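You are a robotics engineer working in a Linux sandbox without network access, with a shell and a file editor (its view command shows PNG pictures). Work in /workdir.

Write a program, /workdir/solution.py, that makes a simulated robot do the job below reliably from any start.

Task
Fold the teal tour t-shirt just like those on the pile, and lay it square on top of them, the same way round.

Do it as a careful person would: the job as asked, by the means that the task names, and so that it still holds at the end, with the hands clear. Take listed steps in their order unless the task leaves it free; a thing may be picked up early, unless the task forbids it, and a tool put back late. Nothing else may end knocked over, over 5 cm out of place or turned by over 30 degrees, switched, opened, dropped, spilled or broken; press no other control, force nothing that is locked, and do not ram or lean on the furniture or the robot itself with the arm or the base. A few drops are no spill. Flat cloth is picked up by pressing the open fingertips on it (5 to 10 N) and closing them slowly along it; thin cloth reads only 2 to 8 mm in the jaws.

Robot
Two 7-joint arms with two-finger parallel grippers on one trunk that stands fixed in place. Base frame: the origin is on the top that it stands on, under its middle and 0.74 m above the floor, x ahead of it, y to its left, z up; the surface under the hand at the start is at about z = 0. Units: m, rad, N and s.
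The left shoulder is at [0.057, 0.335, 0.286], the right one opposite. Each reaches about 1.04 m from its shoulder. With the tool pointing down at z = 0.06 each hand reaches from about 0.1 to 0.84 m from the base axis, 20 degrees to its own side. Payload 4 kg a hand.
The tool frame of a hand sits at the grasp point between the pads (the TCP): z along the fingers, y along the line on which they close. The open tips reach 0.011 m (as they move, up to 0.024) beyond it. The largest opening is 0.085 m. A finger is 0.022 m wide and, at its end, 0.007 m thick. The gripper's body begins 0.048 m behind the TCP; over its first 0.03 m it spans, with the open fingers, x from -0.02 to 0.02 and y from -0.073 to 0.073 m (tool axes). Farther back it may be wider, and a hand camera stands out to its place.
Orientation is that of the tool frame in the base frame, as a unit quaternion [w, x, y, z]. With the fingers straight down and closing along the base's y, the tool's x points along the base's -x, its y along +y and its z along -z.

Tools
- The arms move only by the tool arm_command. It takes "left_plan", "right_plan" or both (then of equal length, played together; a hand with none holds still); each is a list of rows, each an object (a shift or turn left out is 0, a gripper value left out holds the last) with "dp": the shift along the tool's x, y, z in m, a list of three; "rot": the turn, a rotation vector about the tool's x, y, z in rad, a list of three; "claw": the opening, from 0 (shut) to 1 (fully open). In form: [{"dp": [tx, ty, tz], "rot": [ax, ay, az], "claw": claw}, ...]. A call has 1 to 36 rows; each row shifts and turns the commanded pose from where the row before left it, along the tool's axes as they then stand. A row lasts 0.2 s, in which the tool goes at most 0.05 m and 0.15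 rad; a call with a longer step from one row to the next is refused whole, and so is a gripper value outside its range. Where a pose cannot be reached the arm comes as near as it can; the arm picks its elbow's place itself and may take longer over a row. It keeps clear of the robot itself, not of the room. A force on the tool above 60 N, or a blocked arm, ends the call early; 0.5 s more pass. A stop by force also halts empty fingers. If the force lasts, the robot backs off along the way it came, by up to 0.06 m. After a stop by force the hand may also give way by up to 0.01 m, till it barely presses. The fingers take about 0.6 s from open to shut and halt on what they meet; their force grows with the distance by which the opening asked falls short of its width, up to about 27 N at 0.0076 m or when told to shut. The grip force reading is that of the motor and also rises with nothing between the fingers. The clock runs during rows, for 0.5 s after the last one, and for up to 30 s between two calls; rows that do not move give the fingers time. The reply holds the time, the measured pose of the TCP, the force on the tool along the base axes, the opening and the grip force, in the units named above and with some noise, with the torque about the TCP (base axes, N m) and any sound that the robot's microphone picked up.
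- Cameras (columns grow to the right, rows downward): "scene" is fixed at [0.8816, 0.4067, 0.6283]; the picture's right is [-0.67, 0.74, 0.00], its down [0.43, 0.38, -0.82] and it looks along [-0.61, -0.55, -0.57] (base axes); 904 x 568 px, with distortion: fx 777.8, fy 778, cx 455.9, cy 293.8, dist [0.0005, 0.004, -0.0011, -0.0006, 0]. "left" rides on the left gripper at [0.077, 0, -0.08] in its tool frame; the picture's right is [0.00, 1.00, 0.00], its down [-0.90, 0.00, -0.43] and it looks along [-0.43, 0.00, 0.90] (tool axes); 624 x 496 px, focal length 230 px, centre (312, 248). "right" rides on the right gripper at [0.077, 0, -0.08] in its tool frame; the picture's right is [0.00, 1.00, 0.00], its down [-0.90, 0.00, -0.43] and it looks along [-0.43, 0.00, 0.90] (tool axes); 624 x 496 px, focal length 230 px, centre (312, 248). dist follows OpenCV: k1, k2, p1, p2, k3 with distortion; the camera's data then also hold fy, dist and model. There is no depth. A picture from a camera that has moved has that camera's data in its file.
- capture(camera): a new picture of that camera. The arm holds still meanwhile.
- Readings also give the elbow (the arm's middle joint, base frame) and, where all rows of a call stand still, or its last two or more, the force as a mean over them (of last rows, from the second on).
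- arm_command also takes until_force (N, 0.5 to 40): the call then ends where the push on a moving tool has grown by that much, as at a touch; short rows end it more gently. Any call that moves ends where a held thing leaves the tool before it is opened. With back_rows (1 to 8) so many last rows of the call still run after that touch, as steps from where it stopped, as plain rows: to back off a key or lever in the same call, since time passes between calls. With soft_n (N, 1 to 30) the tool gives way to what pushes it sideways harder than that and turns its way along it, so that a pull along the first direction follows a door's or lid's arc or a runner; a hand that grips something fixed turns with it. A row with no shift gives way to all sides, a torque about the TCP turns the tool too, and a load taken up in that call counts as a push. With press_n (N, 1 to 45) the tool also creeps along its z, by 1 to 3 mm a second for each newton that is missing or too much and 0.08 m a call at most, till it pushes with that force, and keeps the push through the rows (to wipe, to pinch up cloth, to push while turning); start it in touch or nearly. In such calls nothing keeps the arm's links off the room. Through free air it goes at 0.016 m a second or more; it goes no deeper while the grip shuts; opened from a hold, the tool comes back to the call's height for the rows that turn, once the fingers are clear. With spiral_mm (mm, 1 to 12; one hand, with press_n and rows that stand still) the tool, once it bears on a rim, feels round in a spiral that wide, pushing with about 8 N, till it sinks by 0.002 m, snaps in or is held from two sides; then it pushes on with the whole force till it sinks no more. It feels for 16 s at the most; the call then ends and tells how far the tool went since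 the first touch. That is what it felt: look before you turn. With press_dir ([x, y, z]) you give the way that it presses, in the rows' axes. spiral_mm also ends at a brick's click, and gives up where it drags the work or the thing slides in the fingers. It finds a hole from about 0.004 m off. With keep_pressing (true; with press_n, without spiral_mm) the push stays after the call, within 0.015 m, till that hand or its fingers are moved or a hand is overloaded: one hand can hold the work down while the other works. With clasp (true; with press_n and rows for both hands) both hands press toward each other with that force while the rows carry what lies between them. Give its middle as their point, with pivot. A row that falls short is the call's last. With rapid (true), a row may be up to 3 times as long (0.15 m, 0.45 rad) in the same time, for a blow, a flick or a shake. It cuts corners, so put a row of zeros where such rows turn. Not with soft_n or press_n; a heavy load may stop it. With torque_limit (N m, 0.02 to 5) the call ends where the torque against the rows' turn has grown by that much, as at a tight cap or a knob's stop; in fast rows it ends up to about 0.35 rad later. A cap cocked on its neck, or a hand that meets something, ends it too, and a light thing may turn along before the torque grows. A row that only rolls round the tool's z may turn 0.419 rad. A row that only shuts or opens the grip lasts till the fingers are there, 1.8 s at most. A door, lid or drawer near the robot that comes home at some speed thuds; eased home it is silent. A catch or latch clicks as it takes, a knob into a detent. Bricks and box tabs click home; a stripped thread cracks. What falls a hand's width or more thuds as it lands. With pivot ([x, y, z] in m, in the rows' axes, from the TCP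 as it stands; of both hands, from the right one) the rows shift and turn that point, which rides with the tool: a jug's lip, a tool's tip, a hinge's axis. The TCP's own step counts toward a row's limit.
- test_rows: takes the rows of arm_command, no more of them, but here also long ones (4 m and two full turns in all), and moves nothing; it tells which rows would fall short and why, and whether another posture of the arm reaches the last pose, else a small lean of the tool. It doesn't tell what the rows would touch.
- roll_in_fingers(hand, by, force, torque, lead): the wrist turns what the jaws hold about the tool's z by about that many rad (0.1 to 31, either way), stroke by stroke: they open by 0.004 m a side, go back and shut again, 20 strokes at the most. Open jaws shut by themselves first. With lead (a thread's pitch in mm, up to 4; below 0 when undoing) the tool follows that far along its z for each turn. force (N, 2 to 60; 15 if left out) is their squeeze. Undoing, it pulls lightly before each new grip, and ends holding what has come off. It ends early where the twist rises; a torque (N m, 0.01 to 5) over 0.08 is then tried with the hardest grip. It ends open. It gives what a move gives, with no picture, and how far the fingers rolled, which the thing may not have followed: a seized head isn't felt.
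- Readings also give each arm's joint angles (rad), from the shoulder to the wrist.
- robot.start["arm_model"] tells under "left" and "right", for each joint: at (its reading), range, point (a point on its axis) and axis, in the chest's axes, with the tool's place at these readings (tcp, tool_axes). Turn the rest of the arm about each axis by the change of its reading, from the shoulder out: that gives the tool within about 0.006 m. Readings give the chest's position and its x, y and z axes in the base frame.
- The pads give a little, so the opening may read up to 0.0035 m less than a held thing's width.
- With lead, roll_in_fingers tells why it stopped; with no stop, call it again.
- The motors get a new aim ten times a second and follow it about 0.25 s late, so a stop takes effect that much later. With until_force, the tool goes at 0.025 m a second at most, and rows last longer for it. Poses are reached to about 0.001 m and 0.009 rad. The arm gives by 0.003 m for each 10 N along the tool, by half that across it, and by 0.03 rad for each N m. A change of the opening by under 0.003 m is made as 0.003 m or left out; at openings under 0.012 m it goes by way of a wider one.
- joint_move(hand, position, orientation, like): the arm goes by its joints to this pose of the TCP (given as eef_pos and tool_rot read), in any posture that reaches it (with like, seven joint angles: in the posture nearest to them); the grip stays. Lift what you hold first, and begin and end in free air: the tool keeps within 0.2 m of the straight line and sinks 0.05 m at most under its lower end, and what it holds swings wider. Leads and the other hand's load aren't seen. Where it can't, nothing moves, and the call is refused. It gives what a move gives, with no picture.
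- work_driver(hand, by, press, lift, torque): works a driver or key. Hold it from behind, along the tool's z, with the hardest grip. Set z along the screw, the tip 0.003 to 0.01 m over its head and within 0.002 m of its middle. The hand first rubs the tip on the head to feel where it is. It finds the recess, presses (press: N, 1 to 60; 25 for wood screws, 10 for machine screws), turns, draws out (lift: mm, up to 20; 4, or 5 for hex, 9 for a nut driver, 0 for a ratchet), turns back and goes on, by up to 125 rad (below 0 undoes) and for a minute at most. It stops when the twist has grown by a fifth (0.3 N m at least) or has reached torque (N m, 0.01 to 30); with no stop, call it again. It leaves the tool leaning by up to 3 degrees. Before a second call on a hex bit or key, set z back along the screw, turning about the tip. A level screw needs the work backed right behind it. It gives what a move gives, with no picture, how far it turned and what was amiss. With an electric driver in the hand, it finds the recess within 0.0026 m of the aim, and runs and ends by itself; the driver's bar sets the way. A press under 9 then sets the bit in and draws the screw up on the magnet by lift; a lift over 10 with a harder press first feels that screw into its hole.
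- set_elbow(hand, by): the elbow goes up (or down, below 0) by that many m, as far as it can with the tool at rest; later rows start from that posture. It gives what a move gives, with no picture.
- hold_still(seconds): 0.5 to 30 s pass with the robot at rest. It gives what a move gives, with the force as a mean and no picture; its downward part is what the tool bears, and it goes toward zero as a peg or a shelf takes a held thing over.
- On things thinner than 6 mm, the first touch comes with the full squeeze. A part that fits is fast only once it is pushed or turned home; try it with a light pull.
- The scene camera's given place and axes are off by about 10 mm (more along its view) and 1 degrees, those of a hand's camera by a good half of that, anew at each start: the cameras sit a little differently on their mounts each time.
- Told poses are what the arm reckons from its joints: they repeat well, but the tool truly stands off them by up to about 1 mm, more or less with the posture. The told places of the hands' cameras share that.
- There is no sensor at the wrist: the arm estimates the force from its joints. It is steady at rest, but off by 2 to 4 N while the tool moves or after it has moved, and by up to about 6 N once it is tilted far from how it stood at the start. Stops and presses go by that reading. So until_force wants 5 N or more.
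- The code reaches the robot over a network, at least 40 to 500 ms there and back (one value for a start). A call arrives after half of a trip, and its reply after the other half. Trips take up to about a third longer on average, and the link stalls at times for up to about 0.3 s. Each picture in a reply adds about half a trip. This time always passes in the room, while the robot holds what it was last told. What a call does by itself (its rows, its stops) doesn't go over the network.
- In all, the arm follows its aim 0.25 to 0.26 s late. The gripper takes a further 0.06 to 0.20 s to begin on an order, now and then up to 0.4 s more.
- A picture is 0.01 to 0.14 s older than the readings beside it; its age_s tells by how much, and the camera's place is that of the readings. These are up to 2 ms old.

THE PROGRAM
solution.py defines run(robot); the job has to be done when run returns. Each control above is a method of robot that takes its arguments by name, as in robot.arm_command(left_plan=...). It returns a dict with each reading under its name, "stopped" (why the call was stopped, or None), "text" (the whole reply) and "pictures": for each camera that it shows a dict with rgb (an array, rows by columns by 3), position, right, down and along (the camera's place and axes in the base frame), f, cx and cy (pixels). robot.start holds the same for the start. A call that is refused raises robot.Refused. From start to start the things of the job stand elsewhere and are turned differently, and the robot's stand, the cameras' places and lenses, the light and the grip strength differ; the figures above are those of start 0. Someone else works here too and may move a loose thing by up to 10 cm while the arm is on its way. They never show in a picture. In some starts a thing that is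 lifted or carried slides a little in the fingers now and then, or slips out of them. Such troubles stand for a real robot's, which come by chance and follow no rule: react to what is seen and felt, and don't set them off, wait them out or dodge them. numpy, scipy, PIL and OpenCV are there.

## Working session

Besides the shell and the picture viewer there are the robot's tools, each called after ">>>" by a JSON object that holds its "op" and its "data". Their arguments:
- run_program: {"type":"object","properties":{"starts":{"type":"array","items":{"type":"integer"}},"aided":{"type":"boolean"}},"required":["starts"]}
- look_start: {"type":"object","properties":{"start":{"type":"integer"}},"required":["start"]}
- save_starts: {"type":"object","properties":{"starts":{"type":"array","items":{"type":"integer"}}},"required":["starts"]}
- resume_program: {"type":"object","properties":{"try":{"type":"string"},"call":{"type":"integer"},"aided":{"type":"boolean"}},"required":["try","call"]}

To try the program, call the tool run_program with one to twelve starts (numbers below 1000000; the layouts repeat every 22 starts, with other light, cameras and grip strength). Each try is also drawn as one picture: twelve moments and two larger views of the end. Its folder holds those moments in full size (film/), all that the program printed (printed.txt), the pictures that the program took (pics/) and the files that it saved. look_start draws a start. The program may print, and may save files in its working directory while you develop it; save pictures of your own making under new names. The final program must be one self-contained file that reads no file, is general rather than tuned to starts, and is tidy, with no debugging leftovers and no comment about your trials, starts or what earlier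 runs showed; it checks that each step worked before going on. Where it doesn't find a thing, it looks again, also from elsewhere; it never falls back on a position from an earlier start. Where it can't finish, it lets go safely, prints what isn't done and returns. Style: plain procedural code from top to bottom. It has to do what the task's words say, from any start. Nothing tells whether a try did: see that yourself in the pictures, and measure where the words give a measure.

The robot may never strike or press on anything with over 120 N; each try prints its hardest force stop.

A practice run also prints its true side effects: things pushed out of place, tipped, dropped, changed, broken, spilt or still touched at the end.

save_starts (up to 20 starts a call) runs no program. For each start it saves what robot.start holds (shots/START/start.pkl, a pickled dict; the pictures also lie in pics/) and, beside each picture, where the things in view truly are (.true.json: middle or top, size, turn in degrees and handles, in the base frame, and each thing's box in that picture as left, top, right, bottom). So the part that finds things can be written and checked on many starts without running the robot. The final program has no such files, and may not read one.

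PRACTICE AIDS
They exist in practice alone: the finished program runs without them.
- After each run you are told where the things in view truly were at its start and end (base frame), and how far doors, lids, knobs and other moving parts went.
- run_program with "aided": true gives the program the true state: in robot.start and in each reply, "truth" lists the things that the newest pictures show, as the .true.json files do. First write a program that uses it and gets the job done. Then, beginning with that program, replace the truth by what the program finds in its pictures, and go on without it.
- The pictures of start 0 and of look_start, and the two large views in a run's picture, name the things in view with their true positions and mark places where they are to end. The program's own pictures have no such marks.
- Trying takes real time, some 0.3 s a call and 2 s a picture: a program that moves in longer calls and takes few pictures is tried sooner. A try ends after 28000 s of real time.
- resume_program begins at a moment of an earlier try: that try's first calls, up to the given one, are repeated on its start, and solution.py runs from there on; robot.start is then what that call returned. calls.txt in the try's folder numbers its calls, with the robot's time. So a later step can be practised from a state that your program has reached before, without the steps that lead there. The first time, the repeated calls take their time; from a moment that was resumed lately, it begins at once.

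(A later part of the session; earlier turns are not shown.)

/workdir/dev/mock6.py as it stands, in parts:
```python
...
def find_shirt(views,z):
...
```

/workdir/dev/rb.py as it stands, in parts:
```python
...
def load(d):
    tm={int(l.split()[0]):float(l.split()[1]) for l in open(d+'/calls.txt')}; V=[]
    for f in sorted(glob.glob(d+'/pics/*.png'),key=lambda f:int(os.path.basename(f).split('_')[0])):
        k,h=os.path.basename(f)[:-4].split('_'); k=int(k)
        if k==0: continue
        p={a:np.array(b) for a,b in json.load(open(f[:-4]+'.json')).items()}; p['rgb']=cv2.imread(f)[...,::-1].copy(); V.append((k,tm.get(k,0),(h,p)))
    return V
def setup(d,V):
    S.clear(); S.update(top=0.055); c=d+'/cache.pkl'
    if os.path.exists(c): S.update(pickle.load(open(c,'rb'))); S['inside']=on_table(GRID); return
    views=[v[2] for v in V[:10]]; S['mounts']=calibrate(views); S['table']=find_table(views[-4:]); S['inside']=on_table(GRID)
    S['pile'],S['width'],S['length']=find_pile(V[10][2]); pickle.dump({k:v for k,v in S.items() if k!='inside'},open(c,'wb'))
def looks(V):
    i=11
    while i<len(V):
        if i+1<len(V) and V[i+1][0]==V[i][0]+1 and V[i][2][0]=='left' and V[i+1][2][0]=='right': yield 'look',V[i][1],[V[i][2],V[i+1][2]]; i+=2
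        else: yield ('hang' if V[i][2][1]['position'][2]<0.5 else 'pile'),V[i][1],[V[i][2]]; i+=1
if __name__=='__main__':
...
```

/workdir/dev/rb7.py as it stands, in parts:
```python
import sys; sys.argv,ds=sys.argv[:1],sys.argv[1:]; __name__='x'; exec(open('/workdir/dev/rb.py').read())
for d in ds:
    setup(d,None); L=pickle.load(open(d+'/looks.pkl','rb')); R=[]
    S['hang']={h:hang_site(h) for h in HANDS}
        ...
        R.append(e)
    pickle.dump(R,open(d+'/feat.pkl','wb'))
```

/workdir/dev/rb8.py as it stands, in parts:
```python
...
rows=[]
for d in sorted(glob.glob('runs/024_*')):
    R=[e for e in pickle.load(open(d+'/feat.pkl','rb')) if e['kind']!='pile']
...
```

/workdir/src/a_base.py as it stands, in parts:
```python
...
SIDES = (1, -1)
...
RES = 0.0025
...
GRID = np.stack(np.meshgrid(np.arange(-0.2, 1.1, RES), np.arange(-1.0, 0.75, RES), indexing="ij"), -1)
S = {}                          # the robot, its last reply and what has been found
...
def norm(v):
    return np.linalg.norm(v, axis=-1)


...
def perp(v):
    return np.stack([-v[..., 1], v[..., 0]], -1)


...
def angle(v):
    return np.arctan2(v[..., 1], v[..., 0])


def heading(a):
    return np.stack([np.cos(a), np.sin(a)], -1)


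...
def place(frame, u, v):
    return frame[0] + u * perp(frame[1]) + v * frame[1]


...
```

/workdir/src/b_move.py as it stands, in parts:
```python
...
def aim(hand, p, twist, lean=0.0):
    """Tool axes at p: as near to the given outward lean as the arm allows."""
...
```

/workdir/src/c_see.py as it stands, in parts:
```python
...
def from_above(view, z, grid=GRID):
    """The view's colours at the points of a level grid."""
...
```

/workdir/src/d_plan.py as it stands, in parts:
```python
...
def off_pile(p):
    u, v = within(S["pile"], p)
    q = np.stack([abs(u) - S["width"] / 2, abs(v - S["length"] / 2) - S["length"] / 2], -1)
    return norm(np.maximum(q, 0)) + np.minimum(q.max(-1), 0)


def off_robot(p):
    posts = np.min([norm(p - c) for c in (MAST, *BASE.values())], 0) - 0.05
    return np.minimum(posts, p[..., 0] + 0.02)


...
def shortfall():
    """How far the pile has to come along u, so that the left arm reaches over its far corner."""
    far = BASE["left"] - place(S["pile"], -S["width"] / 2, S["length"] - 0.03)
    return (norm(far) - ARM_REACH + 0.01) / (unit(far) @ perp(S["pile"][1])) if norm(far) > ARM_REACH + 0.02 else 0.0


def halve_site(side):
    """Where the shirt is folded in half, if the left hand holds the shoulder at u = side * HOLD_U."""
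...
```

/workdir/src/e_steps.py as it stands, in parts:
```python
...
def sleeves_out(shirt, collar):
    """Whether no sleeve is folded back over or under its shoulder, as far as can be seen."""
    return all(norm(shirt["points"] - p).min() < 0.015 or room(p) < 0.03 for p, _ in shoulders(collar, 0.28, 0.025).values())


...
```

View /workdir/pics/u.png

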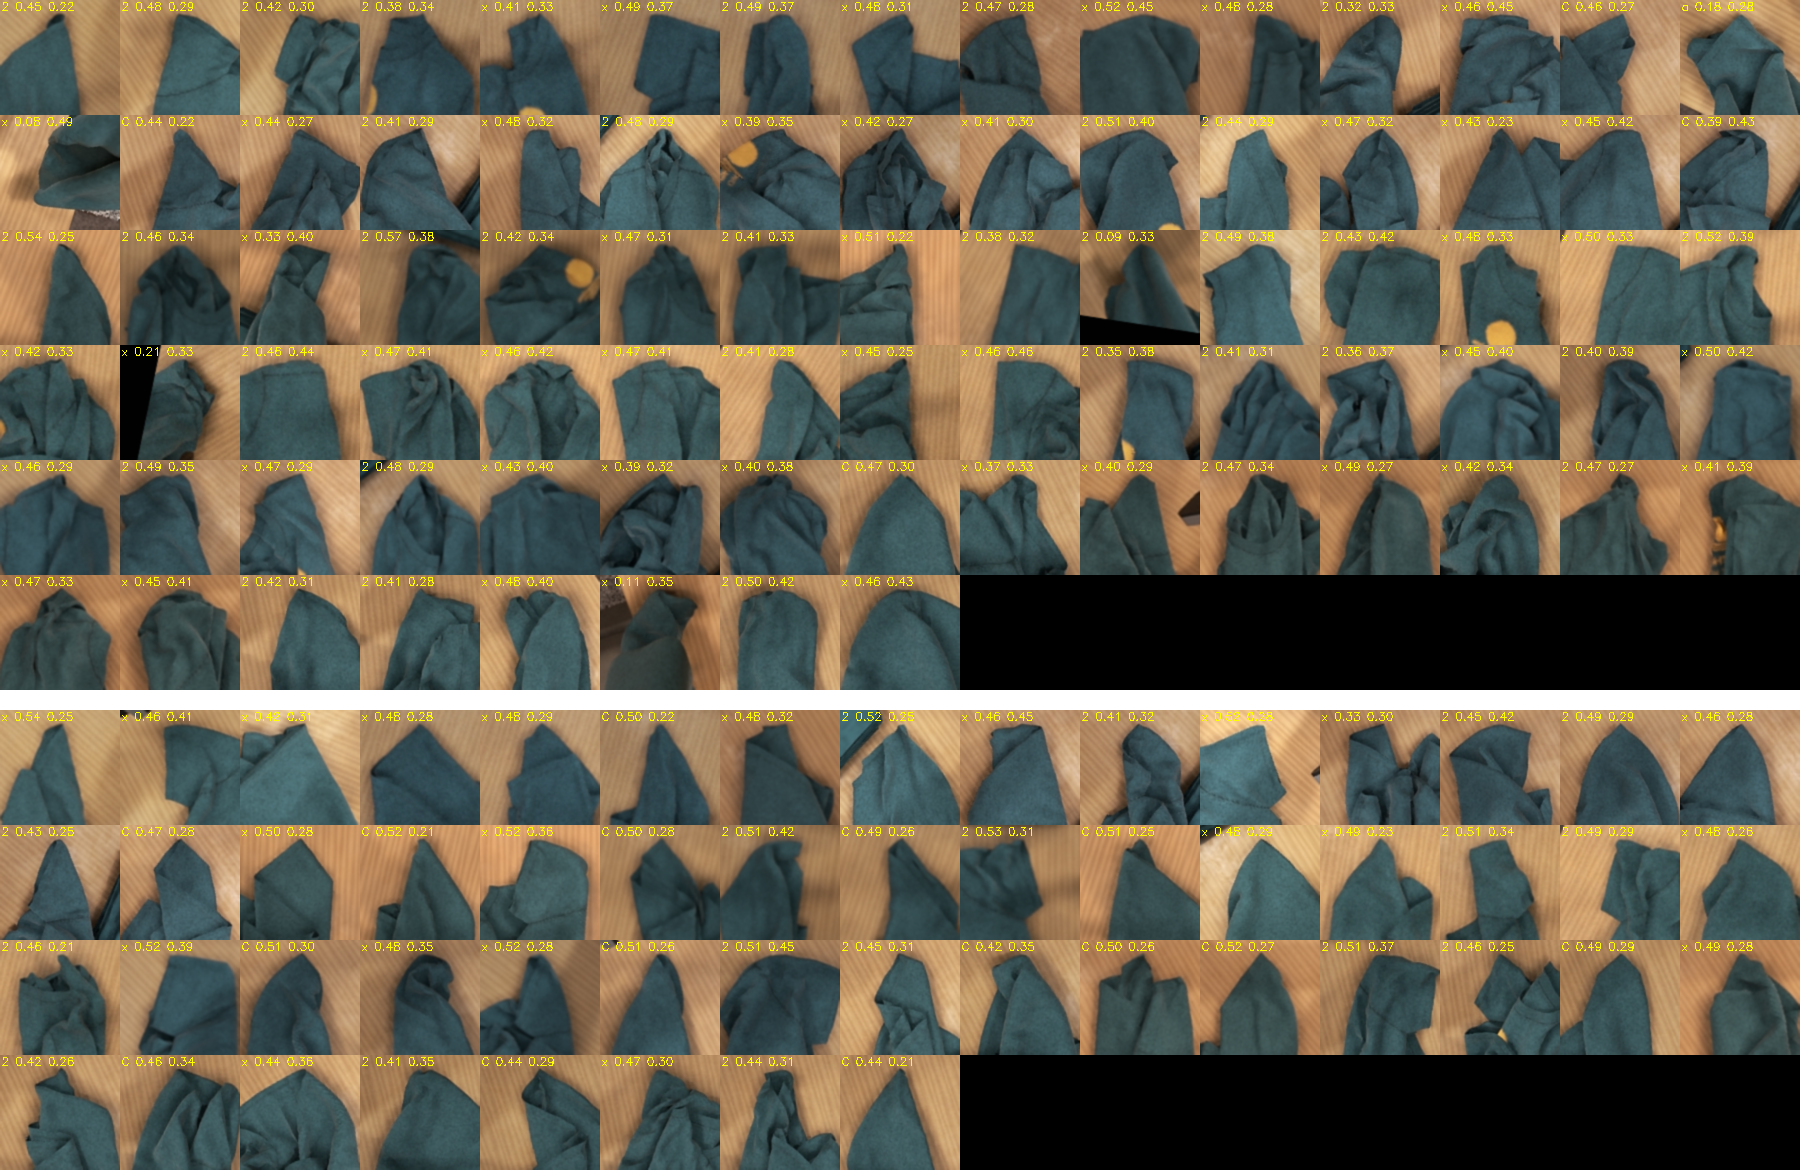

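```bash
cd /workdir; cat > dev/rb9.py <<'E'
import sys; __name__='x'; exec(open('/workdir/dev/rb.py').read())
from scipy.optimize import minimize
rows=[]; T=[]; g=GRID[60:450:2,140:600:2]; hh=[]
for d in sorted(glob.glob('runs/024_*')):
    setup(d,None); L=pickle.load(open(d+'/looks.pkl','rb')); R=pickle.load(open(d+'/feat.pkl','rb'))
    pile=S['pile']
    if shortfall(): S['pile']=(place(pile,shortfall(),0),heading(angle(pile[1])+0.08))
    lean=-aim("left",np.r_[place(S['pile'],-S['width']/2,S['length']),S["top"]+0.2],0)[:2,2]@perp(S['pile'][1]); S['pile']=pile
    print(d[-3:],'lean %.2f'%lean,'short %.2f'%shortfall(),'halve',[round(halve_site(s)[1],3) for s in SIDES],'piles after lay',sum(a['kind']=='lay' and b['kind']=='pile' for a,b in zip(L,L[1:])))
    K=[(e,r) for e,r in zip(R,L) if e['kind']!='pile']
    for i,(e,r) in enumerate(K):
        if e['kind']=='lay' and 'cov' in K[i-1][0]:
            h=K[i-1][0]; p=K[i-2][0]; src='2' if p['kind']=='hang' else 'C' if p.get('ok') else 'x'
            rows.append((h['far'],h['cov'][0],h['cov'][3],e['ok'],src))
            if not e['ok'] and h['far']-0.4*h['cov'][3]>0.365:
                views=r['views']; ims=[from_above(v,0.006,g) for v in views]; a=(g[...,1]>np.mean([v[1]['position'][1] for v in views]))[...,None]
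                im=np.uint8(np.clip(np.where(a,ims[0],ims[-1]),0,255))[::-1,::-1,::-1].copy(); cv2.putText(im,'%s %d %s %s m%.1f'%(d[-3:],r['t'],src,h['hand'][0],1e3*r.get('mis',0)),(2,13),0,0.5,(0,255,255),2); T.append(im)
X=np.array([[1,max(r[0],0.3),r[1],r[2]] for r in rows]); y=np.array([r[3] for r in rows],float); src=np.array([r[4] for r in rows])
w=minimize(lambda w:np.sum(np.logaddexp(0,X@w)-y*(X@w)),np.zeros(4)).x; print(w)
q=X[:,1]-0.4*X[:,3]
for t in (0,0.3,0.32,0.34,0.35,0.36,0.37,0.38,0.4):
    m=src!='C'; f=(q[m]>t).mean(); p=y[m&(q>t)].mean(); print(t,'pass %.2f P %.2f cost %.0f'%(f,p,(30/f+40)/p),'| C pass %.2f'%(q[~m]>t).mean(),'2: %.2f x: %.2f'%((q[src=='2']>t).mean(),(q[src=='x']>t).mean()))
T+=[T[0]*0]*(-len(T)%8); cv2.imwrite('pics/t4.png',np.vstack([np.hstack(T[i:i+8]) for i in range(0,len(T),8)]))
E
python dev/rb9.py | sed 's/np.float64//g'
```

```text
400 lean 0.94 short 0.03 halve [(0.044), (0.054)] piles after lay 5
401 lean 0.98 short 0.00 halve [(-0.015), (-0.011)] piles after lay 8
402 lean 0.76 short 0.00 halve [(0.046), (0.035)] piles after lay 1
403 lean 0.92 short 0.08 halve [(0.011), (0.024)] piles after lay 3
404 lean 0.66 short 0.00 halve [(-0.03), (-0.022)] piles after lay 7
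405 lean 0.49 short 0.00 halve [(0.022), (0.027)] piles after lay 4
406 lean 0.80 short 0.00 halve [(0.011), (0.017)] piles after lay 1
407 lean 0.45 short 0.00 halve [(-0.032), (-0.006)] piles after lay 11
408 lean 0.63 short 0.00 halve [(0.046), (0.036)] piles after lay 3
409 lean 0.86 short 0.00 halve [(-0.009), (0.007)] piles after lay 15
410 lean 0.57 short 0.00 halve [(-0.044), (-0.049)] piles after lay 8
411 lean 0.88 short 0.13 halve [(-0.034), (-0.011)] piles after lay 10
[ -4.60587392  14.5670815   -0.88270181 -10.14276896]
0 pass 1.00 P 0.26 cost 272 | C pass 1.00 2: 1.00 x: 1.00
0.3 pass 0.76 P 0.32 cost 249 | C pass 0.93 2: 0.82 x: 0.72
0.32 pass 0.65 P 0.35 cost 245 | C pass 0.90 2: 0.72 x: 0.60
0.34 pass 0.58 P 0.37 cost 248 | C pass 0.83 2: 0.62 x: 0.54
0.35 pass 0.51 P 0.38 cost 258 | C pass 0.72 2: 0.56 x: 0.47
0.36 pass 0.44 P 0.40 cost 270 | C pass 0.66 2: 0.47 x: 0.41
0.37 pass 0.37 P 0.44 cost 276 | C pass 0.55 2: 0.38 x: 0.36
0.38 pass 0.30 P 0.48 cost 293 | C pass 0.45 2: 0.30 x: 0.29
0.4 pass 0.17 P 0.54 cost 405 | C pass 0.34 2: 0.18 x: 0.15
```

View /workdir/pics/t4.png

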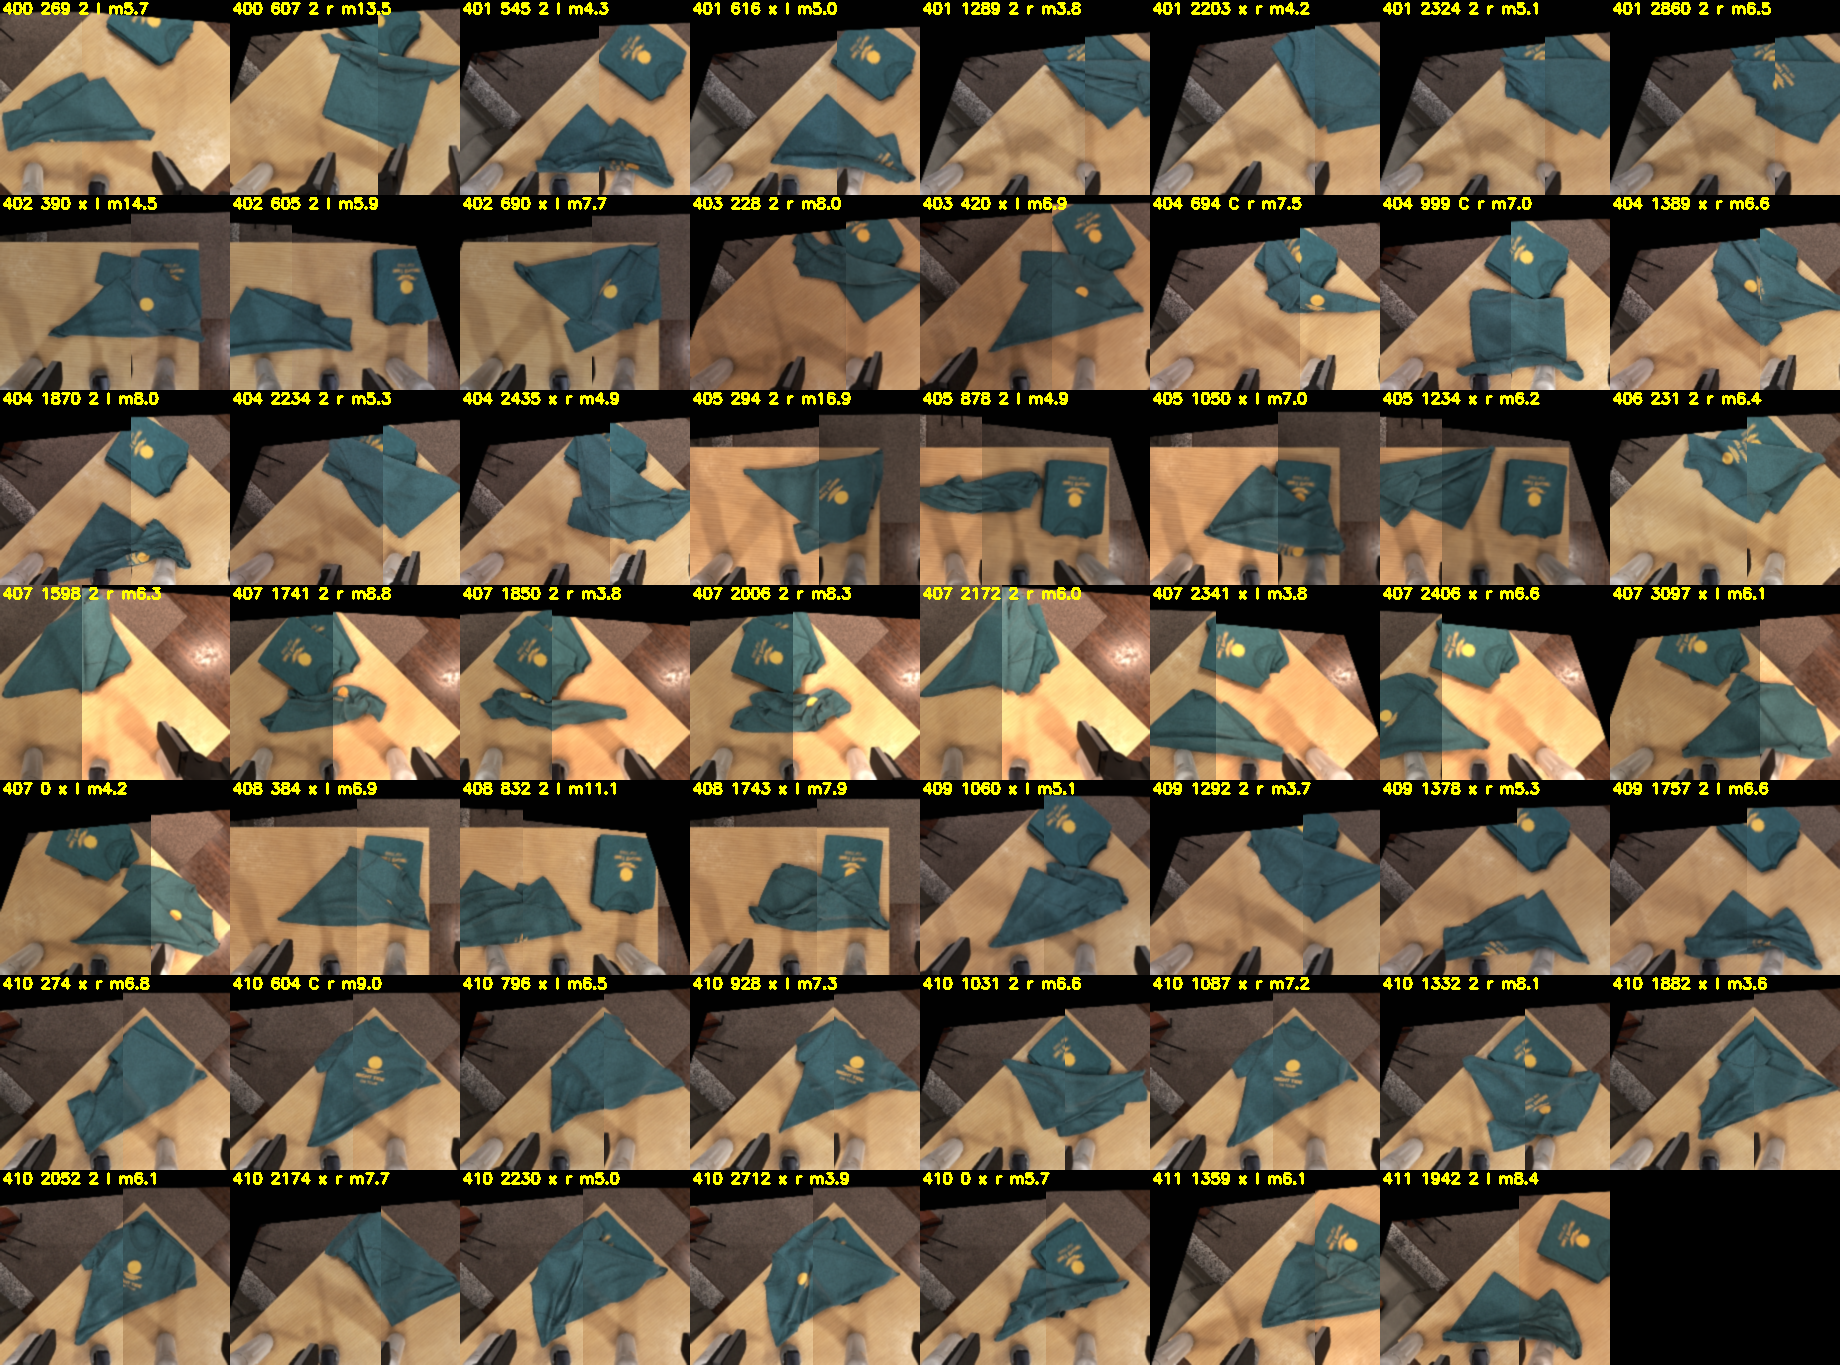

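```bash
cd /workdir; cat > dev/rb10.py <<'E'
import sys; sys.argv,ds=sys.argv[:1],sys.argv[1:]; __name__='x'; exec(open('/workdir/dev/rb.py').read())
for d in ds:
    setup(d,None); L=pickle.load(open(d+'/looks.pkl','rb')); R=pickle.load(open(d+'/feat.pkl','rb')); K=[(e,r) for e,r in zip(R,L) if e['kind']!='pile']; out=[]
    for i,(e,r) in enumerate(K):
        if e['kind']!='lay' or 'cov' not in K[i-1][0]: continue
        S['pile']=r['pile']; sh=find_shirt(r['views'],0.006)
        if not sh: continue
        h=K[i-1][0]; nxt=K[i+2][0].get('ok') if i+2<len(K) and K[i+1][0]['kind']=='hang' and K[i+2][0]['kind']=='lay' else None
        o=dict(d=d[-3:],t=r['t'],ok=e['ok'],q=h['far']-0.4*h['cov'][3],nxt=nxt,touch=float((off_pile(sh['outline'])<0.04).sum()*RES),ink=max(k.sum() for k in sh['inks']),mis=r['mis'],c=r['c'])
        if r['c'] is not None and r['mis']<0.0046:
            fr=(r['c'][:2],heading(r['c'][2])); near=(norm(GRID-place(fr,0,0.2))<0.11)&(off_robot(GRID)>0.02)
            o['near']=[float(k[near].sum()) for k in sh['inks']]
            v,u=np.meshgrid(np.arange(-0.06,0.42,0.004),np.arange(-0.32,0.32,0.004),indexing='ij'); g=place(fr,u[...,None],v[...,None])
            k=int(np.argmin([norm(w[1]['position'][:2]-place(fr,0,0.1)) for w in r['views']]))
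            o['im']=np.uint8(np.clip(from_above(r['views'][k],0.006,g),0,255))[...,::-1].copy(); o['sl']=sleeves_out(sh,r['c'])
        out.append(o)
    pickle.dump(out,open(d+'/f2.pkl','wb'))
E
(python dev/rb10.py runs/024_start40[0-4] runs/024_start406 runs/024_start408 & python dev/rb10.py runs/024_start405 runs/024_start40[79] runs/024_start41? ; wait); python - <<'E'
import pickle,glob,numpy as np,cv2
A=[o for d in sorted(glob.glob('runs/024_*')) for o in pickle.load(open(d+'/f2.pkl','rb'))]
for good in (0,1):
  for t in (0,1):
    x=[o['nxt'] for o in A if not o['ok'] and (o['q']>0.355)==good and (o['touch']>0.2)==t and o['nxt'] is not None]; print('good',good,'touch',t,len(x),np.mean(x))
U=[]
for o in sorted([o for o in A if 'im' in o and min(o['c'][3:5])>0.15],key=lambda o:max(o['near'])):
    im=o['im']; cv2.putText(im,'%s %d m%.1f s%.2f'%(o['d'],o['t'],1e3*o['mis'],min(o['c'][3:5])),(1,10),0,0.4,(0,255,255) if o['ok'] else (0,0,255),1); cv2.putText(im,'%d: %d %d v%d'%(o['ink'],*o['near'],o['sl']),(1,116),0,0.45,(255,255,255),1); U.append(im)
U+=[U[0]*0]*(-len(U)%12); cv2.imwrite('pics/t5.png',np.vstack([np.hstack(U[i:i+12]) for i in range(0,len(U),12)]))
E
```

```text
good 0 touch 0 25 0.32
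good 0 touch 1 44 0.20454545454545456
good 1 touch 0 13 0.15384615384615385
good 1 touch 1 39 0.2564102564102564
```

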